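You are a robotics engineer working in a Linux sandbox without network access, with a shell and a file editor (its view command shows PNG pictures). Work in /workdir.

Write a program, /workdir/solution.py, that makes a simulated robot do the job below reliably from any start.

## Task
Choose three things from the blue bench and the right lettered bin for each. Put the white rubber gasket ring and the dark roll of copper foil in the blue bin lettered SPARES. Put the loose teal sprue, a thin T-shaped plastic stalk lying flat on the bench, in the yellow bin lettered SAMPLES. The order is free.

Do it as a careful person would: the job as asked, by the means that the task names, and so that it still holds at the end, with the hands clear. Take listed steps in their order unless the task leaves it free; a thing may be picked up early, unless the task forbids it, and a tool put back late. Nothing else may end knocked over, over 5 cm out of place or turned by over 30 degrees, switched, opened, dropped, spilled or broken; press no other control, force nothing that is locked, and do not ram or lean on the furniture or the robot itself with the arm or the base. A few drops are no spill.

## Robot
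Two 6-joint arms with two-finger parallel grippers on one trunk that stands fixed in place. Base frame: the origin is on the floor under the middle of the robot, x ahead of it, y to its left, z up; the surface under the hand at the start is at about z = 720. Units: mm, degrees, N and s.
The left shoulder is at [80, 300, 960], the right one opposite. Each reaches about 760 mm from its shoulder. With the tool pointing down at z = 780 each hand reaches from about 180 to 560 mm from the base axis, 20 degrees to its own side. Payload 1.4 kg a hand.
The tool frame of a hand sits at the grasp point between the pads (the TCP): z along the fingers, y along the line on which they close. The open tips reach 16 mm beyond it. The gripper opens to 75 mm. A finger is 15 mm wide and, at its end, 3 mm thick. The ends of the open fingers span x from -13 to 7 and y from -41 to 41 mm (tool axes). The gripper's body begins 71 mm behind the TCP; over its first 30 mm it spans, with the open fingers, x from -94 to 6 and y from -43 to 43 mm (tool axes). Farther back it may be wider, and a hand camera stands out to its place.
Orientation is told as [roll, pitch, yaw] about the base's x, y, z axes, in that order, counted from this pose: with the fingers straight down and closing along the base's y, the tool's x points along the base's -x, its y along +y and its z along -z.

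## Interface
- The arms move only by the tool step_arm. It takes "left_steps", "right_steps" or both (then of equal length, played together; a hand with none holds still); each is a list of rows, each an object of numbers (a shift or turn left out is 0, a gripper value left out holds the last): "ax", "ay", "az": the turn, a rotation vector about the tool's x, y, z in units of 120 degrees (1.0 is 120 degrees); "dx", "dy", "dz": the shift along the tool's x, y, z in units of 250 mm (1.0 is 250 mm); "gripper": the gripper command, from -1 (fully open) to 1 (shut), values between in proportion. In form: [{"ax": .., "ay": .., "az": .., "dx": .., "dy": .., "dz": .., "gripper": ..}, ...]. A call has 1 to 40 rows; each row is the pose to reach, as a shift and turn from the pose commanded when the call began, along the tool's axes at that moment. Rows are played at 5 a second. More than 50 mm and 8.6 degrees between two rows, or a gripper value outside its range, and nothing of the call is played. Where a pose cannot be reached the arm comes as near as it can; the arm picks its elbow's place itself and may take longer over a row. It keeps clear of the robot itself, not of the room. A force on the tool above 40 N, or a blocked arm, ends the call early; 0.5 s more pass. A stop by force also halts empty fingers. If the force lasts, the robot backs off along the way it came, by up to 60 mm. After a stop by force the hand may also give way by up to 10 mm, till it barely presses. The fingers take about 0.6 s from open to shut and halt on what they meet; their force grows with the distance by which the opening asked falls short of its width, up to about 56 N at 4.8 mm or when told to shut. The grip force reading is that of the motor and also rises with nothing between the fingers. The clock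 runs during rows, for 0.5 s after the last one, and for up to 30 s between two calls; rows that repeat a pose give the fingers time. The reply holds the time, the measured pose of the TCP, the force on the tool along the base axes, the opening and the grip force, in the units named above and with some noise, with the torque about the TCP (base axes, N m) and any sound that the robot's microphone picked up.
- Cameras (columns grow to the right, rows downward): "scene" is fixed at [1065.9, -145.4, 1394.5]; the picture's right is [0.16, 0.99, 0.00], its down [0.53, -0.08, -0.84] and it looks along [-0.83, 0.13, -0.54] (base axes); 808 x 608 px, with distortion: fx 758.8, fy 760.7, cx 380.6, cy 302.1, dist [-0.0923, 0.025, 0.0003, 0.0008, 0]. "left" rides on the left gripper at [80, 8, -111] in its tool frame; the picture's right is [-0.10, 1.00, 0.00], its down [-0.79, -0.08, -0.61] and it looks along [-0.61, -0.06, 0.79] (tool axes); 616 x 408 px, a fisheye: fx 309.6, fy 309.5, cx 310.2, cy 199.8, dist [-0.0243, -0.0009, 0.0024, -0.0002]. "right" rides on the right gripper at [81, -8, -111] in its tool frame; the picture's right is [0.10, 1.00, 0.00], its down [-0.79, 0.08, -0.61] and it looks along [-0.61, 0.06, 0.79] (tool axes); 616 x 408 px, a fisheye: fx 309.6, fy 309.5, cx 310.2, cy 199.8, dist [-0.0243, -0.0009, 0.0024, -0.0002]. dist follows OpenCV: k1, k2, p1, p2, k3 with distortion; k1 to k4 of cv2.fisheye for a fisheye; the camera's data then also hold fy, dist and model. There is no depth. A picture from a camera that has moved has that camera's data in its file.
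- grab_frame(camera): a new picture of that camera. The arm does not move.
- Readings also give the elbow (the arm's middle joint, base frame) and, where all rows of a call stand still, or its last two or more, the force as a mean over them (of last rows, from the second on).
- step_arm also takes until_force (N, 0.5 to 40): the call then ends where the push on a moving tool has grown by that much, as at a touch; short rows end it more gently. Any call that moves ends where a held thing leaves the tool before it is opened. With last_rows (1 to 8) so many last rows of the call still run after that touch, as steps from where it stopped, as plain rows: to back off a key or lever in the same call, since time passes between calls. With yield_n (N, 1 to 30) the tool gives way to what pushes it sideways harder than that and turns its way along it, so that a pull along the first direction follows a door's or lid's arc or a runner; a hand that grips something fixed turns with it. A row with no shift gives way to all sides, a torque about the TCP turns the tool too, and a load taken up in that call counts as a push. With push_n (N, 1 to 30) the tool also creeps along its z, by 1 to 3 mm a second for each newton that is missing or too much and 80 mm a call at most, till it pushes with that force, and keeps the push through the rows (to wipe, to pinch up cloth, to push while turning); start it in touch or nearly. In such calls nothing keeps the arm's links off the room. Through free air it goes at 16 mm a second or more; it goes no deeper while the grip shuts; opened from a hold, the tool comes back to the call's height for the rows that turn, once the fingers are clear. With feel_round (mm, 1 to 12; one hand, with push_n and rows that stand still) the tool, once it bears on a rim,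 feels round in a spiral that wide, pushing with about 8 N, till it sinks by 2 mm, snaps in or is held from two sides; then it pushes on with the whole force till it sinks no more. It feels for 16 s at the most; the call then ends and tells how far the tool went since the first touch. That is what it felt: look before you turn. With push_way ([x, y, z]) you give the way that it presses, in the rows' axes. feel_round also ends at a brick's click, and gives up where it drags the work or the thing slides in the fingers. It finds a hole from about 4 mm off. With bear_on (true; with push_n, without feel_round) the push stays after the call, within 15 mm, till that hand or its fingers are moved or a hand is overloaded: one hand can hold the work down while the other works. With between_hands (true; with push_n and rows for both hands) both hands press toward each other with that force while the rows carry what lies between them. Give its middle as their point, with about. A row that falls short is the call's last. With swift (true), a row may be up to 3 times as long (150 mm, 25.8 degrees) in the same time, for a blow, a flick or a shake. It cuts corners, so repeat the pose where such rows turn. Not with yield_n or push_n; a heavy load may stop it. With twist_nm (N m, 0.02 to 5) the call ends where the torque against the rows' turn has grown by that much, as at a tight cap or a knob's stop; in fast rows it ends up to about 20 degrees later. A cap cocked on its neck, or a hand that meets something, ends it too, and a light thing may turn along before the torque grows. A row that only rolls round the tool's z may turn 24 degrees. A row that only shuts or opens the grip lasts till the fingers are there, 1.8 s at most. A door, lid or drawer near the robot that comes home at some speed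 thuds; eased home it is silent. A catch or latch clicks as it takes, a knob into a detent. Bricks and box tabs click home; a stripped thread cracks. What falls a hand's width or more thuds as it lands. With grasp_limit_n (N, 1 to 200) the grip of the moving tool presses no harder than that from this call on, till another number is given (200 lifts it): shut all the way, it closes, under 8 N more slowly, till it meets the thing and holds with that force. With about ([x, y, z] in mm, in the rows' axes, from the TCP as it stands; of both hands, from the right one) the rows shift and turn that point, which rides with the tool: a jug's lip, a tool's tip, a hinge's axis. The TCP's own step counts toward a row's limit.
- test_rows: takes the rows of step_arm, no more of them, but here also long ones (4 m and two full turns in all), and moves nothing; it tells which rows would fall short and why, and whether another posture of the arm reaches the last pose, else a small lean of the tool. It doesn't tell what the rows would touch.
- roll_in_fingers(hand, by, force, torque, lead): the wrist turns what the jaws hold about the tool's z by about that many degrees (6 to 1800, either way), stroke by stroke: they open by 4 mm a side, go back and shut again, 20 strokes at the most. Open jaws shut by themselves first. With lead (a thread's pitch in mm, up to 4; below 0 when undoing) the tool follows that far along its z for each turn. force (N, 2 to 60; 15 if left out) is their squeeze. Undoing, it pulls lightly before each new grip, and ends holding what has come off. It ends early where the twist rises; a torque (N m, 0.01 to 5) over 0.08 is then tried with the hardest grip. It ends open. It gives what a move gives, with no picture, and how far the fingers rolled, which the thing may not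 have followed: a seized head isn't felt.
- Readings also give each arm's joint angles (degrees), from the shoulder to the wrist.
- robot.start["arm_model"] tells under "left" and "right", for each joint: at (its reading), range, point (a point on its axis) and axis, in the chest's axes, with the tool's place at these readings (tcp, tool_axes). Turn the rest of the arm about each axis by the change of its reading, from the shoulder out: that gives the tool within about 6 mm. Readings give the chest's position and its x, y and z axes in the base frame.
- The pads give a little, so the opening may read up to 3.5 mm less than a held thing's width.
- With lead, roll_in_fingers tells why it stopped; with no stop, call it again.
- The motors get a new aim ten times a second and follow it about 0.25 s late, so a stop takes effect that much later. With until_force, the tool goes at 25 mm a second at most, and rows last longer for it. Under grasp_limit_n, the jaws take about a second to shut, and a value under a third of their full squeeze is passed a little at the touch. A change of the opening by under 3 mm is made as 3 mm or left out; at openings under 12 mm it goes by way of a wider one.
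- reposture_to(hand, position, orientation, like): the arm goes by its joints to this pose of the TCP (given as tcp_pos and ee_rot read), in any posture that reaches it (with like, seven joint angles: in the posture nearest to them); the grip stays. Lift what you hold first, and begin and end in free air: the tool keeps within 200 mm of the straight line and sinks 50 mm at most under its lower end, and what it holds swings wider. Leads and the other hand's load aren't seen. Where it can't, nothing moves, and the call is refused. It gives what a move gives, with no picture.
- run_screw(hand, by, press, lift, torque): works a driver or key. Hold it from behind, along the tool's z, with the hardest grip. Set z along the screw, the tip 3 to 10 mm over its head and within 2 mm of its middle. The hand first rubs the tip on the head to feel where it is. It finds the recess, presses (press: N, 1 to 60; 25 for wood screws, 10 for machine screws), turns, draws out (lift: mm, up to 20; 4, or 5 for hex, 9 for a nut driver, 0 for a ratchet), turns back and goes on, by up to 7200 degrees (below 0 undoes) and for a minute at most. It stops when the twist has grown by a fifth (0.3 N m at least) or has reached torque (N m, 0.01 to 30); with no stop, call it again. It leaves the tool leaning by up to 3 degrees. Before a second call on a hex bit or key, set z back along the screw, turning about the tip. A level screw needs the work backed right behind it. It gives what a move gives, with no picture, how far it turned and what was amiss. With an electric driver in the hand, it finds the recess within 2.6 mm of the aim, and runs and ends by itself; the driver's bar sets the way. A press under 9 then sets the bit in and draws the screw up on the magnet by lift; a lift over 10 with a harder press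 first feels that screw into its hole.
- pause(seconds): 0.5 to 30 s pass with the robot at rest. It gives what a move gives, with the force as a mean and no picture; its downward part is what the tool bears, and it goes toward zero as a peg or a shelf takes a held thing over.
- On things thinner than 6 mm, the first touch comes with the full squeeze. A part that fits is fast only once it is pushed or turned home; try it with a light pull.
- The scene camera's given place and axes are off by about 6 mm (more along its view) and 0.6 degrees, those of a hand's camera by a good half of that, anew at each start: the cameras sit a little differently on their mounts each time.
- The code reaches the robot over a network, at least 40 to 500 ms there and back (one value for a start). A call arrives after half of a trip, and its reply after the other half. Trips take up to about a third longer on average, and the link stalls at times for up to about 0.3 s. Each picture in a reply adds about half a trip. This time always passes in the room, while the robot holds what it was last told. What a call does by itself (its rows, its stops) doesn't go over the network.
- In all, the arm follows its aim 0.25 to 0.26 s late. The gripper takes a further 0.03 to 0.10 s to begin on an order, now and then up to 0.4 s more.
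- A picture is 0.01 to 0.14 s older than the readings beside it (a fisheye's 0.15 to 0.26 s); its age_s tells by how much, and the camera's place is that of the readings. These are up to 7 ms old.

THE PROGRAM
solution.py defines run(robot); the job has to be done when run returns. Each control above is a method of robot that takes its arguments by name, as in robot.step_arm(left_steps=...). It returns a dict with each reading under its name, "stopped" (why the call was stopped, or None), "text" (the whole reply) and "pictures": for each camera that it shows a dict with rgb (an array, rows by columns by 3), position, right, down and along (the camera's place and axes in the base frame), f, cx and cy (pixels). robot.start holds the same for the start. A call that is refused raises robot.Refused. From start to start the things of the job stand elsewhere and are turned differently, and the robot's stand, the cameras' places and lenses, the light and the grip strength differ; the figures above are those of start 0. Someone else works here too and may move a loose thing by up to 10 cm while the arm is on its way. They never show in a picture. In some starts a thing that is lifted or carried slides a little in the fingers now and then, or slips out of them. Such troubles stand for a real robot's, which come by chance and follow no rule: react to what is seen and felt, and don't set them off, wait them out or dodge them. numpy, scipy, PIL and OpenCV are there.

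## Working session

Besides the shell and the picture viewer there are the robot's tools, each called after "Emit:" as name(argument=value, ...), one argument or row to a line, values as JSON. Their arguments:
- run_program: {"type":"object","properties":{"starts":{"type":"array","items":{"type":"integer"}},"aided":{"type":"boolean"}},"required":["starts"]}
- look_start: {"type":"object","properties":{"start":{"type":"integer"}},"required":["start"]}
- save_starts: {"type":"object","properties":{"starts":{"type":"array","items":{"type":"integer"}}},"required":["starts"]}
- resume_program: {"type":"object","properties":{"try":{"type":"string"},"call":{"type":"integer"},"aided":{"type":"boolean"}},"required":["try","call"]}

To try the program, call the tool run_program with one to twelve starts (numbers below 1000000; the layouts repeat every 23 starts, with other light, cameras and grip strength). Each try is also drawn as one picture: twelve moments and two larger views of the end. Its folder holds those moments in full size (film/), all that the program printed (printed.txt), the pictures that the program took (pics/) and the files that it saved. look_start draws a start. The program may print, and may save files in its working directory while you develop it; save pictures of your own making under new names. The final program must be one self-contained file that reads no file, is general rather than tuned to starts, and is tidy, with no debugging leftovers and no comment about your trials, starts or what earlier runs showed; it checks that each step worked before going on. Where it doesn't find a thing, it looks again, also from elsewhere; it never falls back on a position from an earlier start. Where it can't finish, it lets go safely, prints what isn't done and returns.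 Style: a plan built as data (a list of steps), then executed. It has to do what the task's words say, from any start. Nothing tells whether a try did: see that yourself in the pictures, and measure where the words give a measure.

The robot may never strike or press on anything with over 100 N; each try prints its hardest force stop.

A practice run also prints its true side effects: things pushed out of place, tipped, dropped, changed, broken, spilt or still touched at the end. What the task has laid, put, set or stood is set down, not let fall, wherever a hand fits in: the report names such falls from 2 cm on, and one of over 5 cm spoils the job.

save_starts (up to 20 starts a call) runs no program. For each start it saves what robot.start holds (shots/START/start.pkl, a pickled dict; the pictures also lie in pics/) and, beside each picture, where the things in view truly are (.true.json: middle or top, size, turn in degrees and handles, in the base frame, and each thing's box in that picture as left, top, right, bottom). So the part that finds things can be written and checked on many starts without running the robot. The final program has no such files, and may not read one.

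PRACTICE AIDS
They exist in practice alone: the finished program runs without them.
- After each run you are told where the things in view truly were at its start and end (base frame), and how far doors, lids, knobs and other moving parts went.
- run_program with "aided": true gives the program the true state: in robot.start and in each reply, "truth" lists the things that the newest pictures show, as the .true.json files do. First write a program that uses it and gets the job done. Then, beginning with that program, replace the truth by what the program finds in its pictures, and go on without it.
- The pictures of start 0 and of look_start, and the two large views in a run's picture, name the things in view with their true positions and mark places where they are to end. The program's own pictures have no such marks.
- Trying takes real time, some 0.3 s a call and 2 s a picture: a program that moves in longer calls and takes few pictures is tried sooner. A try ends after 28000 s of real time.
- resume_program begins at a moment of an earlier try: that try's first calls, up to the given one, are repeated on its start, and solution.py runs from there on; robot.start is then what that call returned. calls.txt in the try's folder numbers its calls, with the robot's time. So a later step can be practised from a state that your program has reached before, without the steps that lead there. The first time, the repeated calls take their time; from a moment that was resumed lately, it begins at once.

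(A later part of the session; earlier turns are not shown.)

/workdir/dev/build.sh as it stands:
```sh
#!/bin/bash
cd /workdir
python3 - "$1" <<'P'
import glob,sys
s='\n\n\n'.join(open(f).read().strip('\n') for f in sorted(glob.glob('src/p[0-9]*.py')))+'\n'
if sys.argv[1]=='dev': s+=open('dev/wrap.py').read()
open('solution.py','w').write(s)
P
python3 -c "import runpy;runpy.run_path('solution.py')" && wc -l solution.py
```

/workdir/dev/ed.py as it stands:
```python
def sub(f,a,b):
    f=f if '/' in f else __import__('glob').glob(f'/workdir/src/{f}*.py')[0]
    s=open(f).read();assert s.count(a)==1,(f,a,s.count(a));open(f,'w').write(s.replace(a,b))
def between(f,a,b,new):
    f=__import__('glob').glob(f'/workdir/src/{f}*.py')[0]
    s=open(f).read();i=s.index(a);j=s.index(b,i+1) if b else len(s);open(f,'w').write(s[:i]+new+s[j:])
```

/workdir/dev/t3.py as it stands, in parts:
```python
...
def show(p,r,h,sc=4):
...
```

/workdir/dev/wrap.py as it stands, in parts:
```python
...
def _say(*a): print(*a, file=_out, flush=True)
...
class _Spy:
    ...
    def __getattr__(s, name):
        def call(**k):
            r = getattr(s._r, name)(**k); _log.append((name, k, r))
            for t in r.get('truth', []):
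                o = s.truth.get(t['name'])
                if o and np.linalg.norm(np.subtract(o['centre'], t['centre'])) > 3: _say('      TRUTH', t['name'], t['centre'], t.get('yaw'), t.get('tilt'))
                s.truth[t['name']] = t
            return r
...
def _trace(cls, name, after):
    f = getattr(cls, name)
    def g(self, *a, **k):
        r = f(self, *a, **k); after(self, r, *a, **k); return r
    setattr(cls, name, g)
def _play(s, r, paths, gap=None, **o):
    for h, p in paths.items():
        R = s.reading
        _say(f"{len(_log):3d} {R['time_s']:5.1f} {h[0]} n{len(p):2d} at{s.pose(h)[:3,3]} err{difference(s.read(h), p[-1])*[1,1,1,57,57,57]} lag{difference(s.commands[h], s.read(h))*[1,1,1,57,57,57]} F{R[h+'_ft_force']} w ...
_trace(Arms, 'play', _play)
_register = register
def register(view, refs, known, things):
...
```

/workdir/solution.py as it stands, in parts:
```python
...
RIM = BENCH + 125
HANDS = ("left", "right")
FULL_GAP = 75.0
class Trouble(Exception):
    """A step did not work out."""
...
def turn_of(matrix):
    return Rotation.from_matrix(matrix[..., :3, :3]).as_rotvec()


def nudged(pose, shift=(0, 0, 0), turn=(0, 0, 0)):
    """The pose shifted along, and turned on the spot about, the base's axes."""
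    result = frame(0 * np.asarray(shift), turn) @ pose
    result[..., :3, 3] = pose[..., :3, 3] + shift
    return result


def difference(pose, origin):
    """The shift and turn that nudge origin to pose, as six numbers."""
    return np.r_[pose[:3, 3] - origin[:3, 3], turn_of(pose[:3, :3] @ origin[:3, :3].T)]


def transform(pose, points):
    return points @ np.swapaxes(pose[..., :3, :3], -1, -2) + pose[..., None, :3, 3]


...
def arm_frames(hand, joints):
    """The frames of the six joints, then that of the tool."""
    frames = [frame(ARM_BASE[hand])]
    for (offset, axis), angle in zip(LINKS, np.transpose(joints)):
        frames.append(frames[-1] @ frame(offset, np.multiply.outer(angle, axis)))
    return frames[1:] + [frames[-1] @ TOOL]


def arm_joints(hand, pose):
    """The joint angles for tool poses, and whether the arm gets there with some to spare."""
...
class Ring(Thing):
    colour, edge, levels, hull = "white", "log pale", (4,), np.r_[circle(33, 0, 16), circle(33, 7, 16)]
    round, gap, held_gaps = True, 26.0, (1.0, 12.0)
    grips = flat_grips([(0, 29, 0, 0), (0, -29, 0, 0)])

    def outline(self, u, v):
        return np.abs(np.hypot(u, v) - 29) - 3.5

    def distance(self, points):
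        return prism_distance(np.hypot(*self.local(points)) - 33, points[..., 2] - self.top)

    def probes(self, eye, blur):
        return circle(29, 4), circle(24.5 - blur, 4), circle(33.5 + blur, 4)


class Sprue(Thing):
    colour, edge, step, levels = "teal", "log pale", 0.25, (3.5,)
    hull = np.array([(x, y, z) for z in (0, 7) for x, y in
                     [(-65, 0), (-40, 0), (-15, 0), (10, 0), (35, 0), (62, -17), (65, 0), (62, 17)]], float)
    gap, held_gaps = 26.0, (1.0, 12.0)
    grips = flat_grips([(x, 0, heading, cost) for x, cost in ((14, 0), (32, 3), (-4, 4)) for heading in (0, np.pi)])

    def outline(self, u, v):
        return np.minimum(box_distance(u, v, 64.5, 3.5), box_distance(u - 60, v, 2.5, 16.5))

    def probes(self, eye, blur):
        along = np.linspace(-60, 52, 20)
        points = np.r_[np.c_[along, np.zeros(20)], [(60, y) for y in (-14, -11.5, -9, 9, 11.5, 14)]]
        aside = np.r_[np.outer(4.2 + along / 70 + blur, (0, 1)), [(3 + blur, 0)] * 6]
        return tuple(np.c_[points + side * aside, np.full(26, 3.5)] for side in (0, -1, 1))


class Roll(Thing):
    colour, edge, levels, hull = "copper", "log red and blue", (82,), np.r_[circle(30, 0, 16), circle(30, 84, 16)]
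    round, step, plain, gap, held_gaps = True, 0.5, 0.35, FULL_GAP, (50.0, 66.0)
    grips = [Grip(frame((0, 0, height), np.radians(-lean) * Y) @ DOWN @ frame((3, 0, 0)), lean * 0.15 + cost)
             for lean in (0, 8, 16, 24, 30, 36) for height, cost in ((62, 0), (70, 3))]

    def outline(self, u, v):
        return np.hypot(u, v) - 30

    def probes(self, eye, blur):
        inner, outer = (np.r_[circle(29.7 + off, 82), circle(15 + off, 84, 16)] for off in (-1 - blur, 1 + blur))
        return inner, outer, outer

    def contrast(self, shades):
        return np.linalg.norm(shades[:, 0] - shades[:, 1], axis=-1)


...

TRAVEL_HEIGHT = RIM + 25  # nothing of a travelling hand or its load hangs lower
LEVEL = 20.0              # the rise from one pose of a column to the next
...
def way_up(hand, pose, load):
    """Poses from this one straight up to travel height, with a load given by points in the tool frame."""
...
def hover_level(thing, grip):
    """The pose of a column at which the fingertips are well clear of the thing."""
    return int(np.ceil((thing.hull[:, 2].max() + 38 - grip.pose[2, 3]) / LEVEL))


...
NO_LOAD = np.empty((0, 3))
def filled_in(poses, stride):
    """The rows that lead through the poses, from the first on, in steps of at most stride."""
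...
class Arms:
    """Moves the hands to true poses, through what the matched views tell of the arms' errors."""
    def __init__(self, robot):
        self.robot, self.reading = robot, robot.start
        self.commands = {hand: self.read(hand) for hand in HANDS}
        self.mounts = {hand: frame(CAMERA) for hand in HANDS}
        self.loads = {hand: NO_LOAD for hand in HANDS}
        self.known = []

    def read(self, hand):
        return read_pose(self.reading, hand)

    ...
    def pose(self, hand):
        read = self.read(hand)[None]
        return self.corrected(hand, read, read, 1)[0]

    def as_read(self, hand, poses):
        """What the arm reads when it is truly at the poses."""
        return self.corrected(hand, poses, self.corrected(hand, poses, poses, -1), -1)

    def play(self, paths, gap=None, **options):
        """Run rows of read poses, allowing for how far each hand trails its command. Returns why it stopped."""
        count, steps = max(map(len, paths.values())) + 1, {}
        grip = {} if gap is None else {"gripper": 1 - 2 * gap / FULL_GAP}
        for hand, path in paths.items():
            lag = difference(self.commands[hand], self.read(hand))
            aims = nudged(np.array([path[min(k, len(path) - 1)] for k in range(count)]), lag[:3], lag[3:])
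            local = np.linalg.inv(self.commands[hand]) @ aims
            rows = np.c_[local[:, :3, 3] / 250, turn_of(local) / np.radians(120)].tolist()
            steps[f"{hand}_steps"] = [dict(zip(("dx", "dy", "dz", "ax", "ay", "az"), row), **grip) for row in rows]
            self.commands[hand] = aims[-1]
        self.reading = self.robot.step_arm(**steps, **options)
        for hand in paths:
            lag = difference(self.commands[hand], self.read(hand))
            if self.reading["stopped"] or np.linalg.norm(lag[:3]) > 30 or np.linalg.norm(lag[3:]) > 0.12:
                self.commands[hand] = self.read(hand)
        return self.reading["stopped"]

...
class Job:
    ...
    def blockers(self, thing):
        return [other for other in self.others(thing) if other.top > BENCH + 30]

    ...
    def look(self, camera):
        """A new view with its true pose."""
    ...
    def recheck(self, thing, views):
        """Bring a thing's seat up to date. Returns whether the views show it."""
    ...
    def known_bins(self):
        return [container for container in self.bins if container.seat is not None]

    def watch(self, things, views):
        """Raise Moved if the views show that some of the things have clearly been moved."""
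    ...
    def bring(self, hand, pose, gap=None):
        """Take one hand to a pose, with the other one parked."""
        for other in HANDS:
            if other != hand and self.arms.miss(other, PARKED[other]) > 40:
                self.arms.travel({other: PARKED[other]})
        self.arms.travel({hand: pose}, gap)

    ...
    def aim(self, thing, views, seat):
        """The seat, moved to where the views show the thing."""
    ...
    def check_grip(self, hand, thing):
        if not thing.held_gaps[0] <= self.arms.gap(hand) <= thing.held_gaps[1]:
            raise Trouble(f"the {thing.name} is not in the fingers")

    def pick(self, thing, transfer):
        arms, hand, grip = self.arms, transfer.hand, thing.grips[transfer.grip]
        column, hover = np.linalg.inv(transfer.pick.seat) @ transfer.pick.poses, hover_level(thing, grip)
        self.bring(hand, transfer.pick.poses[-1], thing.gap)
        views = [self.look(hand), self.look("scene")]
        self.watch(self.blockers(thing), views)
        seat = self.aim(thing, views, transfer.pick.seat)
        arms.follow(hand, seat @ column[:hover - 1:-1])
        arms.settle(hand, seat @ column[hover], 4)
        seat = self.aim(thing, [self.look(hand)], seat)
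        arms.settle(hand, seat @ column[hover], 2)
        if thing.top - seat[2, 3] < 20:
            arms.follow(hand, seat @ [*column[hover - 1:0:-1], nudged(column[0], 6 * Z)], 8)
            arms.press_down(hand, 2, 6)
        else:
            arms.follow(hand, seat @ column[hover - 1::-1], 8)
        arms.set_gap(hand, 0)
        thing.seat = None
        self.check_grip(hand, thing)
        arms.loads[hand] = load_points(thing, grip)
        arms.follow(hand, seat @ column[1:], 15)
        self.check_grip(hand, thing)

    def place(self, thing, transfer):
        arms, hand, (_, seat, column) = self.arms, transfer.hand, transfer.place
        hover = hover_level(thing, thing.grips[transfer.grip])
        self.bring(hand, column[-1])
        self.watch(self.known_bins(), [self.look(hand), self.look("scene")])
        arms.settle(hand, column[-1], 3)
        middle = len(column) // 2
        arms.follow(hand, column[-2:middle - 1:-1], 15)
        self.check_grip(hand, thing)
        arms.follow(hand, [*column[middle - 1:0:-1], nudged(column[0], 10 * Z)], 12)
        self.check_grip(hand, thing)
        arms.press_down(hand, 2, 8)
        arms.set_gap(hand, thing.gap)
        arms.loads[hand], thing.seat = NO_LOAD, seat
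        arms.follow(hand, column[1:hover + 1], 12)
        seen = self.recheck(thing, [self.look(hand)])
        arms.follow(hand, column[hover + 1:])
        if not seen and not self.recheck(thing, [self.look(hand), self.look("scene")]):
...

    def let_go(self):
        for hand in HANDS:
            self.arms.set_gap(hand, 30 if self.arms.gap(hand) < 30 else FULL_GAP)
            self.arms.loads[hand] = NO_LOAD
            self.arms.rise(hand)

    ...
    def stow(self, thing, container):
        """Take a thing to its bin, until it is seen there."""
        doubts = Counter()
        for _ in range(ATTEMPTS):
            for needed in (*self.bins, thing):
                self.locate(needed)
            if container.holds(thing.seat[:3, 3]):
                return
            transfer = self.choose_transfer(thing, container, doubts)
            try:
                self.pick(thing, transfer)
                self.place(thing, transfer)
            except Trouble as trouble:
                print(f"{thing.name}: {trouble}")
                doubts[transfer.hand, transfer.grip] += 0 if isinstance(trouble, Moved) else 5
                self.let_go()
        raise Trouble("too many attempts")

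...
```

```bash
cd /workdir && sed 's/  */ /g' runs/005_start200/out.txt | grep -n -E "push_n|w[0-9.]+ g[1-9]|TRUTH|fingers|PLAN" | sed -n '10,200p' | grep -v " r n.* g4[01]" | sed -E 's/lag\[[^]]*\]//' | cut -c1-170 | head -90
```

```text
33: 22 63.1 l n 3 at[373.5 335.9 738. ] err[ 0. -0.3 -0.4 0. 0. 0. ]  F[-1.6, -1.2, 2.6] w0.0 g45.4 0 
34:gasket ring: the gasket ring is not in the fingers
35: TRUTH gasket ring [396.0, 324.0, 732.0] None None
37: TRUTH gasket ring [396.0, 325.0, 723.0] None None
45: PLAN gasket ring left cost 33 lean -10 tilt 12 from [361.1 329.4 737.6] to [525.2 241. 741.6] seat [499. 240.8 724. -88.8]
57: 37 105.5 l n 6 at[358.6 328.1 733.5] err[ -0.6 -0.1 -10.8 -0.1 0.2 -0. ]  F[-1.3, 0.6, 5.1] w25.9 g0.0 ['push_n', 'push_way'] 
58: TRUTH gasket ring [395.0, 322.0, 724.0] None None
59: 38 107.4 l n 3 at[358.2 327.5 732.3] err[-0.4 -0.6 -1.2 -0.4 0.2 0.1]  F[-1.4, 0.3, 3.7] w0.3 g58.7 0 
60:gasket ring: the gasket ring is not in the fingers
69: PLAN gasket ring left cost 35 lean 0 tilt 0 from [364.3 345.6 736. ] to [502. 138.8 740. ] seat [531. 141.4 724. 91.2]
83: 55 161.8 l n 6 at[366.1 345.4 737.6] err[ -0.4 -0.2 -10.9 -0.1 0.1 -0. ]  F[0.6, 1.6, 0.7] w26.6 g0.0 ['push_n', 'push_way'] 
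84: 56 163.6 l n 3 at[366. 345.3 737.5] err[-0.1 -0.1 -0.1 0. 0. 0. ]  F[0.2, 0.9, 1.8] w0.0 g45.4 0 
85:gasket ring: the gasket ring is not in the fingers
94: PLAN gasket ring left cost 35 lean -10 tilt 0 from [365.9 347.3 737.1] to [517.8 250.9 741.1] seat [488.8 250.6 724. -88.8]
108: 73 226.2 l n 6 at[367.7 346.5 733.1] err[ -0.1 0. -14.5 -0.1 0.1 0. ]  F[-0.6, 0.7, 2.0] w25.9 g0.1 ['push_n', 'push_way'] 
109: 74 228.1 l n 3 at[368. 346. 733.1] err[ 0.3 -0.6 0. 0.1 0. 0.3]  F[0.6, 1.1, 2.1] w0.0 g59.5 0 
110:gasket ring: the gasket ring is not in the fingers
119: PLAN gasket ring left cost 37 lean 0 tilt 0 from [357.9 327. 736. ] to [520. 139.2 740. ] seat [491. 140.6 724. 91.2]
133: 91 279.3 l n 6 at[360.5 326.4 735.1] err[ -0.3 0.1 -11.2 0. -0.3 0. ]  F[-0.9, -0.4, 1.4] w26.2 g0.1 ['push_n', 'push_way'] 
134: TRUTH gasket ring [400.0, 323.0, 723.0] None None
135: 92 281.2 l n 3 at[360. 326.7 734.9] err[-0.5 0.3 -0.2 0.1 0.3 -0. ]  F[-2.3, -0.4, 3.1] w0.0 g55.7 0 
136:gasket ring: the gasket ring is not in the fingers
137: TRUTH gasket ring [397.0, 322.0, 723.0] None None
146: PLAN gasket ring left cost 38 lean 20 tilt 0 from [363.9 342.1 736.4] to [499.9 244.5 740.4] seat [528.8 251.4 724. 91.2]
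159:108 323.4 l n 6 at[368.4 342.8 733.6] err[ 0.6 0.4 -9.6 0. 0. 0. ]  F[-0.5, -0.6, 4.9] w25.9 g0.1 ['push_n', 'push_way'] 
160: TRUTH gasket ring [400.0, 319.0, 724.0] None None
161:109 325.3 l n 3 at[368.9 343.1 733.7] err[ 0.5 0.3 0.1 -0.1 -0.2 0. ]  F[-1.2, -0.5, 5.0] w0.0 g57.3 0 
162:gasket ring: the gasket ring is not in the fingers
171: PLAN gasket ring left cost 39 lean -10 tilt 12 from [364.4 323.7 737.6] to [525.2 241. 741.6] seat [499. 240.8 724. -88.8]
185:126 364.0 l n 6 at[366. 324.6 734.1] err[ -0.8 0. -14.9 -0. 0.3 0.1]  F[-1.8, -0.2, 0.9] w25.9 g0.1 ['push_n', 'push_way'] 
186: TRUTH gasket ring [402.0, 317.0, 723.0] None None
187:127 366.1 l n 3 at[367.1 324.3 733.8] err[ 1.1 -0.3 -0.2 -0.1 -0.5 -0.3]  F[-0.1, -0.5, 1.6] w0.0 g49.8 0 
188:gasket ring: the gasket ring is not in the fingers
195: PLAN roll of copper foil left cost 25 lean 36 tilt 0 from [ 524.6 -102.6 780.2] to [516.7 231.1 784.2] seat [519.2 231.2 724. 1.2]
207: TRUTH roll of copper foil [521.0, -72.0, 762.0] 78.0 0
209: TRUTH roll of copper foil [513.0, -39.0, 762.0] 78.0 0
212:142 402.5 l n 3 at[ 524. -108.2 795.3] err[-0.2 0. -1.7 0. 0. -0.1]  F[0.6, -0.2, 1.7] w0.0 g41.2 0 
213:roll of copper foil: the roll of copper foil is not in the fingers
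223: PLAN roll of copper foil left cost 14 lean 30 tilt 0 from [507.2 -31.7 780.5] to [516.8 221.1 784.5] seat [519.4 221.2 724. 1.2]
236:160 441.2 l n 3 at[507.9 -34.7 796.5] err[-0.2 0. -0.4 0. 0. -0.2]  F[-3.2, 1.1, 1.7] w59.1 g59.2 0 
237: TRUTH roll of copper foil [499.0, -30.0, 885.0] 78.0 4
238:161 445.5 l n15 at[498.6 -26.3 920.8] err[ -4.9 4.5 -19.9 1.5 1.9 -0.2]  F[-3.3, 2.0, -3.7] w59.1 g59.0 
239: TRUTH roll of copper foil [518.0, 210.0, 905.0] 115.0 1
240:162 449.2 l n12 at[516.2 216.7 942.1] err[-0.5 -4.5 -2.4 -0.7 1.7 -0.5]  F[5.7, -1.8, -0.5] w58.8 g56.9 
244: TRUTH roll of copper foil [520.0, 214.0, 908.0] 115.0 3
245:165 452.6 l n 1 at[515.8 220.8 945. ] err[-0.9 -0.3 0.5 -0.2 -0.1 0. ]  F[9.1, -0.2, -0.2] w58.8 g56.6 
246: TRUTH roll of copper foil [522.0, 215.0, 839.0] 115.0 4
247:166 455.4 l n 8 at[516.5 222.3 875.5] err[-0.5 1.3 11.1 -0.4 -1.3 0.2]  F[0.0, -0.8, -0.4] w58.8 g56.8 
248: TRUTH roll of copper foil [531.0, 215.0, 768.0] 115.0 4
249:167 458.2 l n 8 at[524.1 220.7 804.4] err[ 7.1 -0.5 10.1 -0.2 -1.7 0.2]  F[-1.4, 0.3, 2.4] w58.8 g56.4 
250:168 461.0 l n 8 at[524.3 221. 804.3] err[ 0.2 0.3 -0.1 0. 0. 0. ]  F[-1.0, -0.1, 3.5] w58.8 g56.9 ['push_n', 'push_way'] 
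256: PLAN sprue right cost 8 lean 10 tilt 0 from [ 397. -112.5 736.5] to [ 497.7 -272.1 740.5] seat [ 487.9 -272.1 724. 0. ]
269:181 488.8 r n 6 at[ 398.3 -111.3 737.4] err[-1. -0.6 -4.7 -0. 0.2 0.1]  F[-1.1, 0.6, 5.8] w26.2 g0.0 ['push_n', 'push_way'] 
270:182 490.7 r n 3 at[ 399.7 -110. 737.6] err[ 1.4 1.3 0.1 0.4 -0.3 0.1]  F[-1.2, 0.3, 5.4] w5.2 g58.6 0 
271: TRUTH plastic sprue [383.0, -119.0, 864.0] -90.0 88
272:183 495.1 r n16 at[ 393.5 -114.6 878.2] err[ -4. -3. -18.3 -0.9 1.7 0.2]  F[0.3, 0.6, -2.1] w5.2 g59.1 
273: TRUTH plastic sprue [490.0, -277.0, 897.0] -91.0 91
274:184 497.5 r n 6 at[ 502.1 -271.4 910.7] err[ 4.4 0.7 10.3 -0.2 -1.4 -0.4]  F[-6.6, -0.3, -1.8] w5.2 g59.0 
278: TRUTH plastic sprue [488.0, -276.0, 891.0] -91.0 90
279:187 500.8 r n 1 at[ 499.5 -270. 904.4] err[ 1.9 2.1 3.9 0.4 -0.3 -0. ]  F[1.1, 1.0, 1.4] w5.2 g58.4 
280: TRUTH plastic sprue [483.0, -278.0, 882.0] -90.0 89
281:188 502.2 r n 1 at[ 495.2 -271.9 895.4] err[-2.5 0.2 -5.1 0.1 0.6 0.3]  F[-2.5, 0.2, 0.1] w5.2 g59.1 
282:189 503.6 r n 1 at[ 494.9 -272.3 896. ] err[-2.8 -0.2 -4.5 0. 0.7 0.2]  F[-1.3, 0.5, -0.8] w5.2 g58.9 
283: TRUTH plastic sprue [489.0, -278.0, 817.0] -91.0 91
284:190 506.3 r n 8 at[ 500.8 -272.2 830.4] err[ 3.1 -0. 9.9 0.1 -1.2 0. ]  F[0.0, 0.5, 1.2] w5.2 g58.9 
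285: TRUTH plastic sprue [486.0, -279.0, 737.0] -91.0 90
286:191 509.0 r n 8 at[ 497. -273.4 750.1] err[-0.8 -1.3 -0.3 -0.1 -0.1 -0.1]  F[0.3, 0.2, 1.5] w5.2 g59.3 
287: TRUTH plastic sprue [486.0, -279.0, 728.0] -91.0 90
288:192 511.8 r n 8 at[ 497.1 -273.2 740.5] err[ 0.1 0.2 -9.6 0. -0.1 -0. ]  F[-1.8, 0.2, 4.5] w5.2 g59.0 ['push_n', 'push_way'] 
295:198 526.3 l n12 at[542.2 185.8 935.1] err[ 3. 2. 5.2 -0.5 -0.8 0.3]  F[-9.1, 1.4, -2.5] w0.0 g45.3 0 
297:201 531.9 l n12 at[ 298. 386.6 1005.8] err[-1.7 -0.6 -4.2 0.1 0.3 -0.9]  F[4.3, 0.3, 1.2] w0.0 g45.0 
302: PLAN gasket ring left cost 80 lean 0 tilt 0 from [366.3 332.1 736. ] to [383. 40. 736.] seat [354. 38. 720. -90.]
313:211 549.9 l n 6 at[365.8 332.2 731.1] err[ 0.5 0.2 -10.7 -0. 0. 0.1]  F[-0.4, -0.7, 2.9] w25.9 g0.1 ['push_n', 'push_way'] 
314:212 551.9 l n 3 at[365.9 332.2 730.7] err[ 0.1 0. -0.4 -0. -0.1 -0. ]  F[-1.2, 0.7, 3.5] w0.3 g59.0 0 
315:gasket ring: the gasket ring is not in the fingers
324: PLAN gasket ring left cost 80 lean 0 tilt 0 from [361.5 319.7 736. ] to [332.1 18.9 736. ] seat [354. 38. 720. -45.]
336:227 582.6 l n 6 at[360.9 321.8 734.1] err[ 0.1 0. -10.7 0. 0. 0. ]  F[0.0, -0.9, 2.5] w26.2 g0.1 ['push_n', 'push_way'] 
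337:228 584.5 l n 3 at[360.2 322.1 733.4] err[-0.7 0.3 -0.7 0.1 -0.2 0. ]  F[-2.2, -0.2, 1.6] w0.7 g58.5 0 
338:gasket ring: the gasket ring is not in the fingers
339: TRUTH gasket ring [400.0, 316.0, 723.0] None None
348: PLAN gasket ring left cost 82 lean -10 tilt 0 from [366.7 335.2 737.1] to [383. 37.7 737.1] seat [354. 38. 720. -90.]
363:246 625.9 l n 6 at[370.7 336.4 736.3] err[ 0.7 0.1 -13.4 0. -0.1 0. ]  F[0.8, -0.2, 1.6] w25.5 g0.1 ['push_n', 'push_way'] 
364:247 627.9 l n 3 at[368.8 335.7 735.1] err[-1.8 -0.7 -1.3 -0.3 0.5 0.1]  F[-2.1, -0.5, 2.1] w0.0 g47.1 0 
365:gasket ring: the gasket ring is not in the fingers
366: TRUTH gasket ring [396.0, 324.0, 723.0] None None
368: TRUTH gasket ring [371.0, 331.0, 859.0] None None
371: TRUTH gasket ring [308.0, 397.0, 970.0] None None
382: TRUTH gasket ring [304.0, 398.0, 969.0] None None
384: TRUTH gasket ring [539.0, 179.0, 896.0] None None
389: TRUTH gasket ring [375.0, 84.0, 916.0] None None
```

```bash
cd /workdir && sed 's/  */ /g' runs/005_start200/out.txt | sed -n '203,212p;231,236p;364,374p' | cut -c1-190; ls runs/005_start200/pics | tail -30 | grep png | tr '\n' ' '
```

```text
136 390.9 l n 5 at[ 521.8 -107.7 859.6] err[-1.8 -0. -0.6 0.2 -0.1 -0.3] lag[ 3.4 -0.5 -0.4 0.2 0.4 0.5] F[-1.1, 2.2, 1.2] w74.9 g0.1 
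137 view left UNMATCHED surprise at tcp [0. 0. 0. 0. 0. 0.]
 refine roll of copper foil ['l'] 0.79/1.00 [ 522.8 -107.6 720. 0. ] shift [-2.4 1.8 0. 0. ]
138 393.8 l n 1 at[ 521.4 -106.8 858.3] err[ 0.2 -0.9 -2. 0.3 0.2 -0. ] lag[ 3.1 0.5 1.5 -0.1 0.2 0.5] F[2.6, -1.6, 1.6] w74.9 g0.1 
 TRUTH roll of copper foil [521.0, -72.0, 762.0] 78.0 0
139 395.2 l n 1 at[ 518.8 -104.1 848. ] err[ -2.2 1.7 -12.3 0.7 0.5 0.1] lag[ 5.3 -1.2 13.8 -0.8 -0.3 0.4] F[4.0, -4.5, -1.0] w74.9 g0.0 
 TRUTH roll of copper foil [513.0, -39.0, 762.0] 78.0 0
140 396.7 l n 1 at[ 522. -106.2 862.3] err[ 0.8 -0.3 2.1 -0.1 -0.1 0. ] lag[ 4.4 -0.8 11.7 -0.7 -0.2 0.4] F[-3.7, 3.8, -0.6] w74.9 g0.0 
141 400.4 l n12 at[ 524.3 -108.2 797. ] err[ 2.9 -2.2 16.9 -0.8 -0.9 0.1] lag[ 1.6 1.3 -5.1 0. 0.7 0.3] F[-0.5, 0.4, 0.8] w74.9 g0.1 
142 402.5 l n 3 at[ 524. -108.2 795.3] err[-0.2 0. -1.7 0. 0. -0.1] lag[ 1.8 1.3 -3.4 0. 0.7 0.4] F[0.6, -0.2, 1.7] w0.0 g41.2 0 
156 433.0 l n 1 at[506.1 -37.1 861. ] err[-0.3 -0.9 0.5 -0. -0.1 0.1] lag[ 6.5 -1.1 13.3 -0.4 -1. 0. ] F[4.4, -2.9, -0.9] w74.5 g0.1 
157 view left ok surprise at tcp [ 0.8 2.7 -0.7 0.4 -0. 0.2]
 refine roll of copper foil ['l'] 0.88/1.00 [506.1 -32.4 720. 0. ] shift [-2.5 5.1 0. 0. ]
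158 435.6 l n 1 at[503.9 -30.7 861.6] err[ 0. 0.4 1.1 0.2 -0.2 0.2] lag[ 6.4 -1.5 12.3 -0.7 -0.8 -0.1] F[5.1, -4.8, 0.6] w74.5 g0.0 
159 439.3 l n12 at[508.1 -34.7 796.9] err[ 4. -3.5 16.6 -0.8 -1.1 -0. ] lag[ 2.4 1.9 -4.3 0.2 0.4 -0.1] F[-1.4, 0.5, 2.0] w74.5 g0.2 
160 441.2 l n 3 at[507.9 -34.7 796.5] err[-0.2 0. -0.4 0. 0. -0.2] lag[ 2.6 1.9 -3.9 0.2 0.4 0.1] F[-3.2, 1.1, 1.7] w59.1 g59.2 0 
247 627.9 l n 3 at[368.8 335.7 735.1] err[-1.8 -0.7 -1.3 -0.3 0.5 0.1] lag[ 1.8 0.7 1.3 0.3 -0.5 -0.1] F[-2.1, -0.5, 2.1] w0.0 g47.1 0 
gasket ring: the gasket ring is not in the fingers
 TRUTH gasket ring [396.0, 324.0, 723.0] None None
248 629.8 l n 3 at[371.3 334.7 735.1] err[ 2.4 -1. 0.1 -0.4 -0.6 0.1] lag[-0.6 1.7 1.2 0.7 0.1 -0.2] F[0.6, 0.3, 1.6] w29.7 g0.2 30 
 TRUTH gasket ring [371.0, 331.0, 859.0] None None
249 633.0 l n 9 at[369.8 334.1 899.5] err[-1.4 -0.6 -7.8 0.1 1.7 -0.1] lag[ 0.8 2.3 9. 0.6 -1.6 -0.1] F[-4.2, -0.1, -2.7] w30.1 g0.0 
250 634.7 r n 3 at[ 298.8 -387.4 1008.3] err[-0.1 0.1 0. 0. 0. 0. ] lag[ 0.4 0.5 10.2 -0.1 -0.9 0.1] F[-0.1, -0.1, 0.5] w74.9 g0.1 75.0 
 TRUTH gasket ring [308.0, 397.0, 970.0] None None
251 638.4 l n11 at[ 301. 385.4 1010.7] err[ 1.4 -2. 0.7 0.3 -0.1 -0.1] lag[-0.7 3.8 8.1 0.4 -1.5 -0.1] F[0.3, -0.8, -1.1] w30.1 g0.0 
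251 638.4 r n 6 at[ 298.7 -387.5 1008.7] err[-0.9 -0.3 -1.3 -0. 0.3 0. ] lag[ 1.3 0.8 11.5 -0.1 -1.2 0. ] F[-2.8, 1.2, -2.2] w74.9 g0.0 
253 view left ok surprise at tcp [ 0.1 -0.2 0.2 -0.1 -0. 0. ]
282_left.png 284_left.png 287_right.png 291_left.png 294_right.png 297_left.png 301_right.png 304_left.png 307_right.png 311_left.png 314_right.png 319_left.png 320_scene.png 323_right.png 324_scene.png 
```

View /workdir/runs/005_start200/film.png

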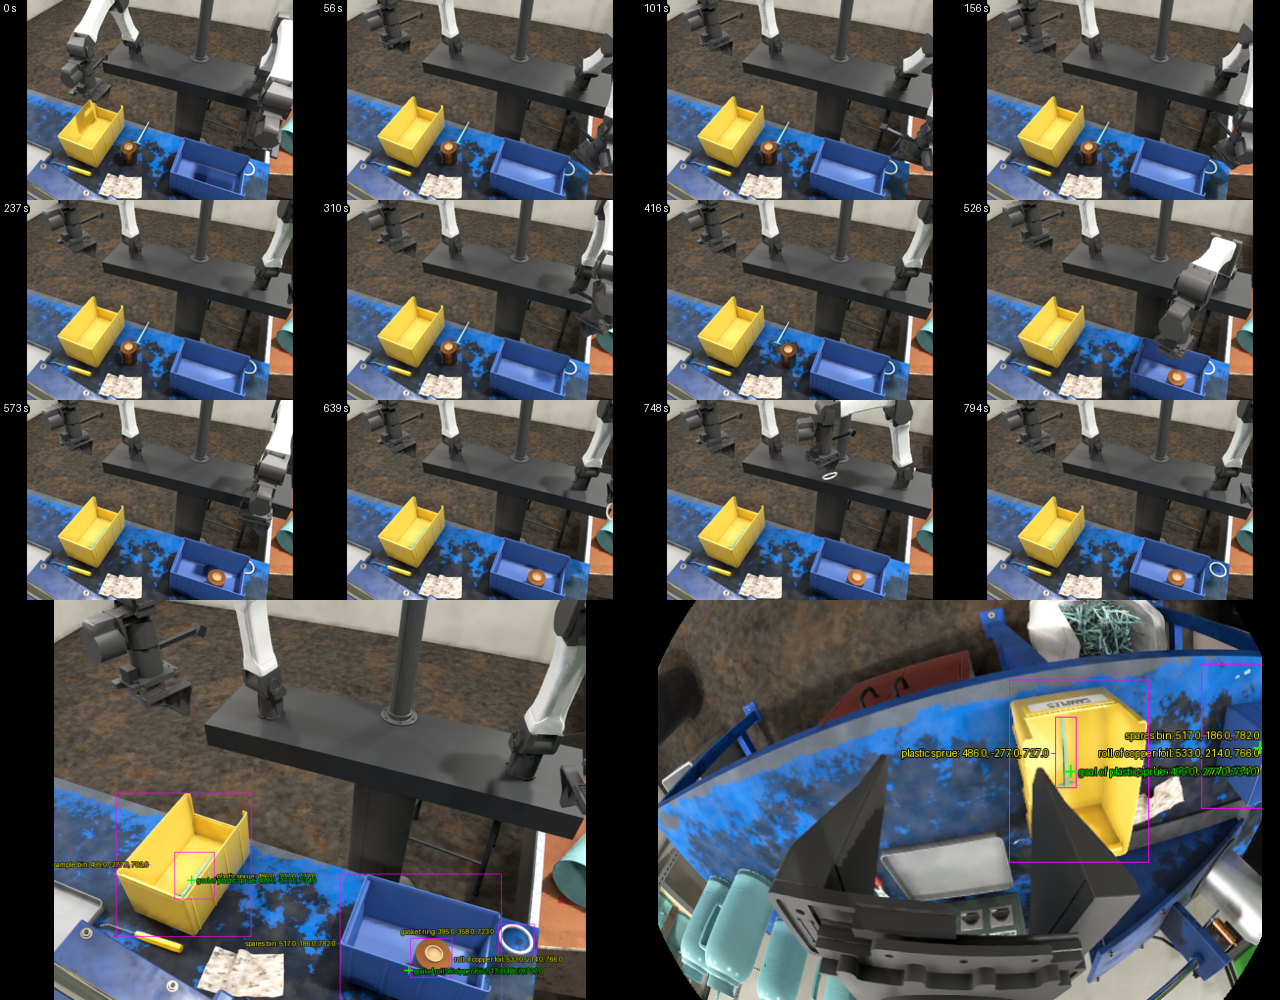

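```bash
cd /workdir && python3 - <<'E'
import sys;sys.path.insert(0,'dev')
from ed import *
between('p5','    def play(self',None,'''    def lag(self, hand):
        return difference(self.commands[hand], self.read(hand))

    def play(self, commands, gap=None, **options):
        """Run the hands through lists of commanded poses. Returns why the call was stopped, if it was."""
        count, steps = max(map(len, commands.values())) + 1, {}
        grip = {} if gap is None else {"gripper": 1 - 2 * gap / FULL_GAP}
        for hand, poses in commands.items():
            local = np.linalg.inv(self.commands[hand]) @ [poses[min(k, len(poses) - 1)] for k in range(count)]
            rows = np.c_[local[:, :3, 3] / 250, turn_of(local) / np.radians(120)].tolist()
            steps[f"{hand}_steps"] = [dict(zip(("dx", "dy", "dz", "ax", "ay", "az"), row), **grip) for row in rows]
        self.reading = self.robot.step_arm(**steps, **options)
        for hand, poses in commands.items():
            self.commands[hand] = poses[-1]
            shift, turn = np.linalg.norm(self.lag(hand).reshape(2, 3), axis=1)
            if self.reading["stopped"] or "push_n" in options or shift > 35 or turn > 0.12:
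                self.commands[hand] = self.read(hand)
        return self.reading["stopped"]

    def set_gap(self, hand, gap, force=200):
        self.play({hand: [self.commands[hand]] * (3 if gap else 8)}, gap, grasp_limit_n=force)

    def follow(self, hand, poses, stride=15, **options):
        """Go up or down through true poses, allowing for the lag that the arm last had in that direction."""
        path = self.as_read(hand, np.array(poses))
        rise = path[-1, 2, 3] - self.read(hand)[2, 3]
        aims = nudged(path, *np.split(self.lags[hand, rise > 0], 2))
        stopped = self.play({hand: filled_in([self.commands[hand], *aims], stride)}, **options)
        if stopped:
            raise Trouble(f"the {hand} hand was stopped ({stopped})")
        if abs(rise) > 12:
            self.lags[hand, rise > 0] = self.lag(hand)

    def descend(self, hand, poses, **options):
        """Go down through true poses in short stages, each of which makes good the miss of the last."""
        for start in range(-(len(poses) % 2), len(poses), 2):
            stage = poses[max(start, 0):start + 2]
            self.follow(hand, stage, 12, **options)
            if self.miss(hand, stage[-1]) > 18:
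                raise Trouble(f"the {hand} hand does not get to its place")

    def miss(self, hand, pose):
        """How far the fingertips or the hand's body are from where the pose puts them."""
        error = difference(self.pose(hand), pose)
        return max(np.linalg.norm(error[:3]), 100 * np.linalg.norm(error[3:]))

    def rise(self, hand):
        """Go straight up to travel height."""
        for _ in range(2):
            way = way_up(hand, nudged(self.pose(hand), 8 * Z), self.loads[hand])
            if len(way) > 1:
                self.follow(hand, way[1:])

    def travel(self, goals, gap=None):
        """Take hands up to travel height, then by their joints to their goals."""
        commands = {}
        for hand in goals:
            self.rise(hand)
        for hand, goal in goals.items():
            start, end = self.commands[hand], self.as_read(hand, goal[None])[0]
            joints = np.linspace(arm_joints(hand, start)[0], arm_joints(hand, end)[0], 7)
            commands[hand] = filled_in([start, *arm_frames(hand, joints)[-1][1:-1], end], 36)
        stopped = self.play(commands, gap)
        if stopped:
            raise Trouble(f"a move was stopped ({stopped})")

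    def press_down(self, hand):
        """Creep straight down until the hand bears lightly on what is below."""
        down = (-self.pose(hand)[2, :3]).tolist()
        for _ in range(4):
            height = self.read(hand)[2, 3]
            self.play({hand: [self.commands[hand]] * 8}, push_n=2, push_way=down)
            if height - self.read(hand)[2, 3] < 12:
                return
''')
sub('p5','''        self.known = []
''','''        self.lags = {(hand, up): np.r_[0, 0, 10 if up else -2, 0, 0, 0] for hand in HANDS for up in (False, True)}
        self.known = []
''')
sub('p4','TRAVEL_HEIGHT = RIM + 25 ','TRAVEL_HEIGHT = RIM + 32 ')
between('p6','    def pick(self','    def let_go','''    def pick(self, thing, transfer):
        """Take the thing and lift it. Returns how much higher than planned it was gripped."""
        arms, hand, grip = self.arms, transfer.hand, thing.grips[transfer.grip]
        column, hover = np.linalg.inv(transfer.pick.seat) @ transfer.pick.poses, hover_level(thing, grip)
        self.bring(hand, transfer.pick.poses[-1], thing.gap)
        views = [self.look(hand), self.look("scene")]
        self.watch(self.blockers(thing), views)
        seat = self.aim(thing, views, transfer.pick.seat)
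        arms.descend(hand, seat @ column[-2:hover - 1:-1])
        seat = self.aim(thing, [self.look(hand)], seat)
        if thing.flat:
            arms.descend(hand, seat @ [*column[hover - 1:0:-1], nudged(column[0], 5 * Z)])
            arms.press_down(hand)
        else:
            arms.descend(hand, seat @ column[hover - 1::-1], until_force=14)
        self.aim(thing, [self.look(hand)], seat)
        higher = arms.pose(hand)[2, 3] - (seat @ column[0])[2, 3]
        arms.set_gap(hand, 0, thing.squeeze)
        thing.seat = None
        self.check_grip(hand, thing)
        arms.loads[hand] = transform(np.linalg.inv(nudged(grip.pose, higher * Z)), thing.hull)
        arms.follow(hand, seat @ column[1:])
        self.check_grip(hand, thing)
        return higher

    def place(self, thing, transfer, higher):
        arms, hand, column = self.arms, transfer.hand, nudged(transfer.place.poses, higher * Z)
        hover = hover_level(thing, thing.grips[transfer.grip])
        self.bring(hand, column[-1])
        self.watch(self.known_bins(), [self.look(hand), self.look("scene")])
        arms.descend(hand, [*column[-2:0:-1], nudged(column[0], 8 * Z)])
        self.check_grip(hand, thing)
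        arms.press_down(hand)
        arms.set_gap(hand, thing.gap)
        arms.loads[hand], thing.seat = NO_LOAD, transfer.place.seat
        arms.follow(hand, column[1:hover + 1], 12)
        seen = self.recheck(thing, [self.look(hand)])
        arms.follow(hand, column[hover + 1:])
        if not seen and not self.recheck(thing, [self.look(hand), self.look("scene")]):
            thing.seat = None

''')
sub('p6','''                self.pick(thing, transfer)
                self.place(thing, transfer)
''','''                self.place(thing, transfer, self.pick(thing, transfer))
''')
sub('p3','    round, gap, held_gaps = True, 26.0, (1.0, 12.0)','    round, flat, gap, squeeze, held_gaps = True, True, 26.0, 12, (1.5, 12.0)')
sub('p3','    gap, held_gaps = 26.0, (1.0, 12.0)','    flat, gap, squeeze, held_gaps = True, 26.0, 25, (1.5, 12.0)')
sub('p3','round, step, plain, gap, held_gaps = True, 0.5, 0.35, FULL_GAP,','round, flat, step, plain, gap, squeeze, held_gaps = True, False, 0.5, 0.35, FULL_GAP, 45,')
sub('dev/wrap.py','''err{difference(s.read(h), p[-1])*[1,1,1,57,57,57]} lag''','''lag''')
sub('dev/wrap.py',"o['centre'], t['centre'])) > 3","o['centre'], t['centre'])) > (1.1 if 'bin' in t['name'] else 3)")
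sub('dev/wrap.py',"_register = register",'''_trace(Arms, 'follow', lambda s, r, h, p, *a, **o: _say(f"        miss {difference(s.pose(h), p[-1])*[1,1,1,57,57,57]}"))
_register = register''')
E
dev/build.sh dev; cat >> solution.py <<'E'
_sg=Arms.set_gap
def sg(s,h,g,force=200):
    if force==12:
        for f in (5,8,12,16,22,30):
            _sg(s,h,0,f); _sg(s,h,26)
    _sg(s,h,g,force)
Arms.set_gap=sg
E
cat > dev/show.sh <<'E'
#!/bin/bash
# show.sh start : compact trace of the latest run of that start
f=$(ls -d /workdir/runs/*_start$1 | tail -1)/out.txt
sed -E 's/  */ /g; s/\[ /\[/g; s/roll of copper foil/roll/g; s/gasket ring/ring/g' $f | awk '/^ miss/{printf " %s",$0;next}{printf "\n%s",$0}' | sed -E "s/\['grasp_limit_n'\]//; s/\['push_n', 'push_way'\]/PUSH/"
E
chmod +x dev/show.sh
```

```text
1341 solution.py
```

Emit:
run_program(
  starts=[201],
  aided=true,
)

```text
start 201: the program ran to its end; ended at 309 s after 130 calls; force stops 0; side effects: none; picture: runs/006_start201/film.png
truly, at the start (base frame, mm): gasket ring middle [405.0, 365.0, 723.0]; spares bin middle [534.0, 198.0, 782.0], turned -56.0 degrees; roll of copper foil middle [507.0, 9.0, 762.0], turned -60.0 degrees; plastic sprue middle [389.0, -67.0, 723.0], turned -90.0 degrees; sample bin middle [464.0, -337.0, 782.0], turned -123.0 degrees; gasket pick middle [657.0, -252.0, 728.0], turned -86.0 degrees; white rag middle [645.0, -38.0, 724.0], its own corners [[658.0, 44.0, 728.0], [702.0, -101.0, 722.0], [618.0, -110.0, 724.0], [583.0, 12.0, 723.0]], 91% lying open; gasket tray middle [715.0, -480.0, 731.0], turned -90.0 degrees
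truly, at the end (base frame, mm): gasket ring middle [492.0, 149.0, 727.0]; spares bin middle [534.0, 198.0, 782.0], turned -56.0 degrees; roll of copper foil middle [567.0, 184.0, 766.0], turned -66.0 degrees; plastic sprue middle [454.0, -333.0, 727.0], turned -122.0 degrees; sample bin middle [463.0, -339.0, 782.0], turned -123.0 degrees
truly, parts that move: heated die of the foil press slides from 0 (shut) to 56 (open) mm: -0 at the start, -0 to -0 on the way, -0 at the end; power switch of the foil press turns from 0 (shut) to 90 (open) degrees: 90 at the start, 90 to 90 on the way, 90 at the end; heat switch of the foil press turns from 0 (shut) to 90 (open) degrees: 90 at the start, 90 to 90 on the way, 90 at the end; dwell switch of the foil press turns from 0 (shut) to 90 (open) degrees: 0 at the start, 0 to 0 on the way, 0 at the end
roll of copper foil: moved: roll of copper foil
roll of copper foil: moved: roll of copper foil
```

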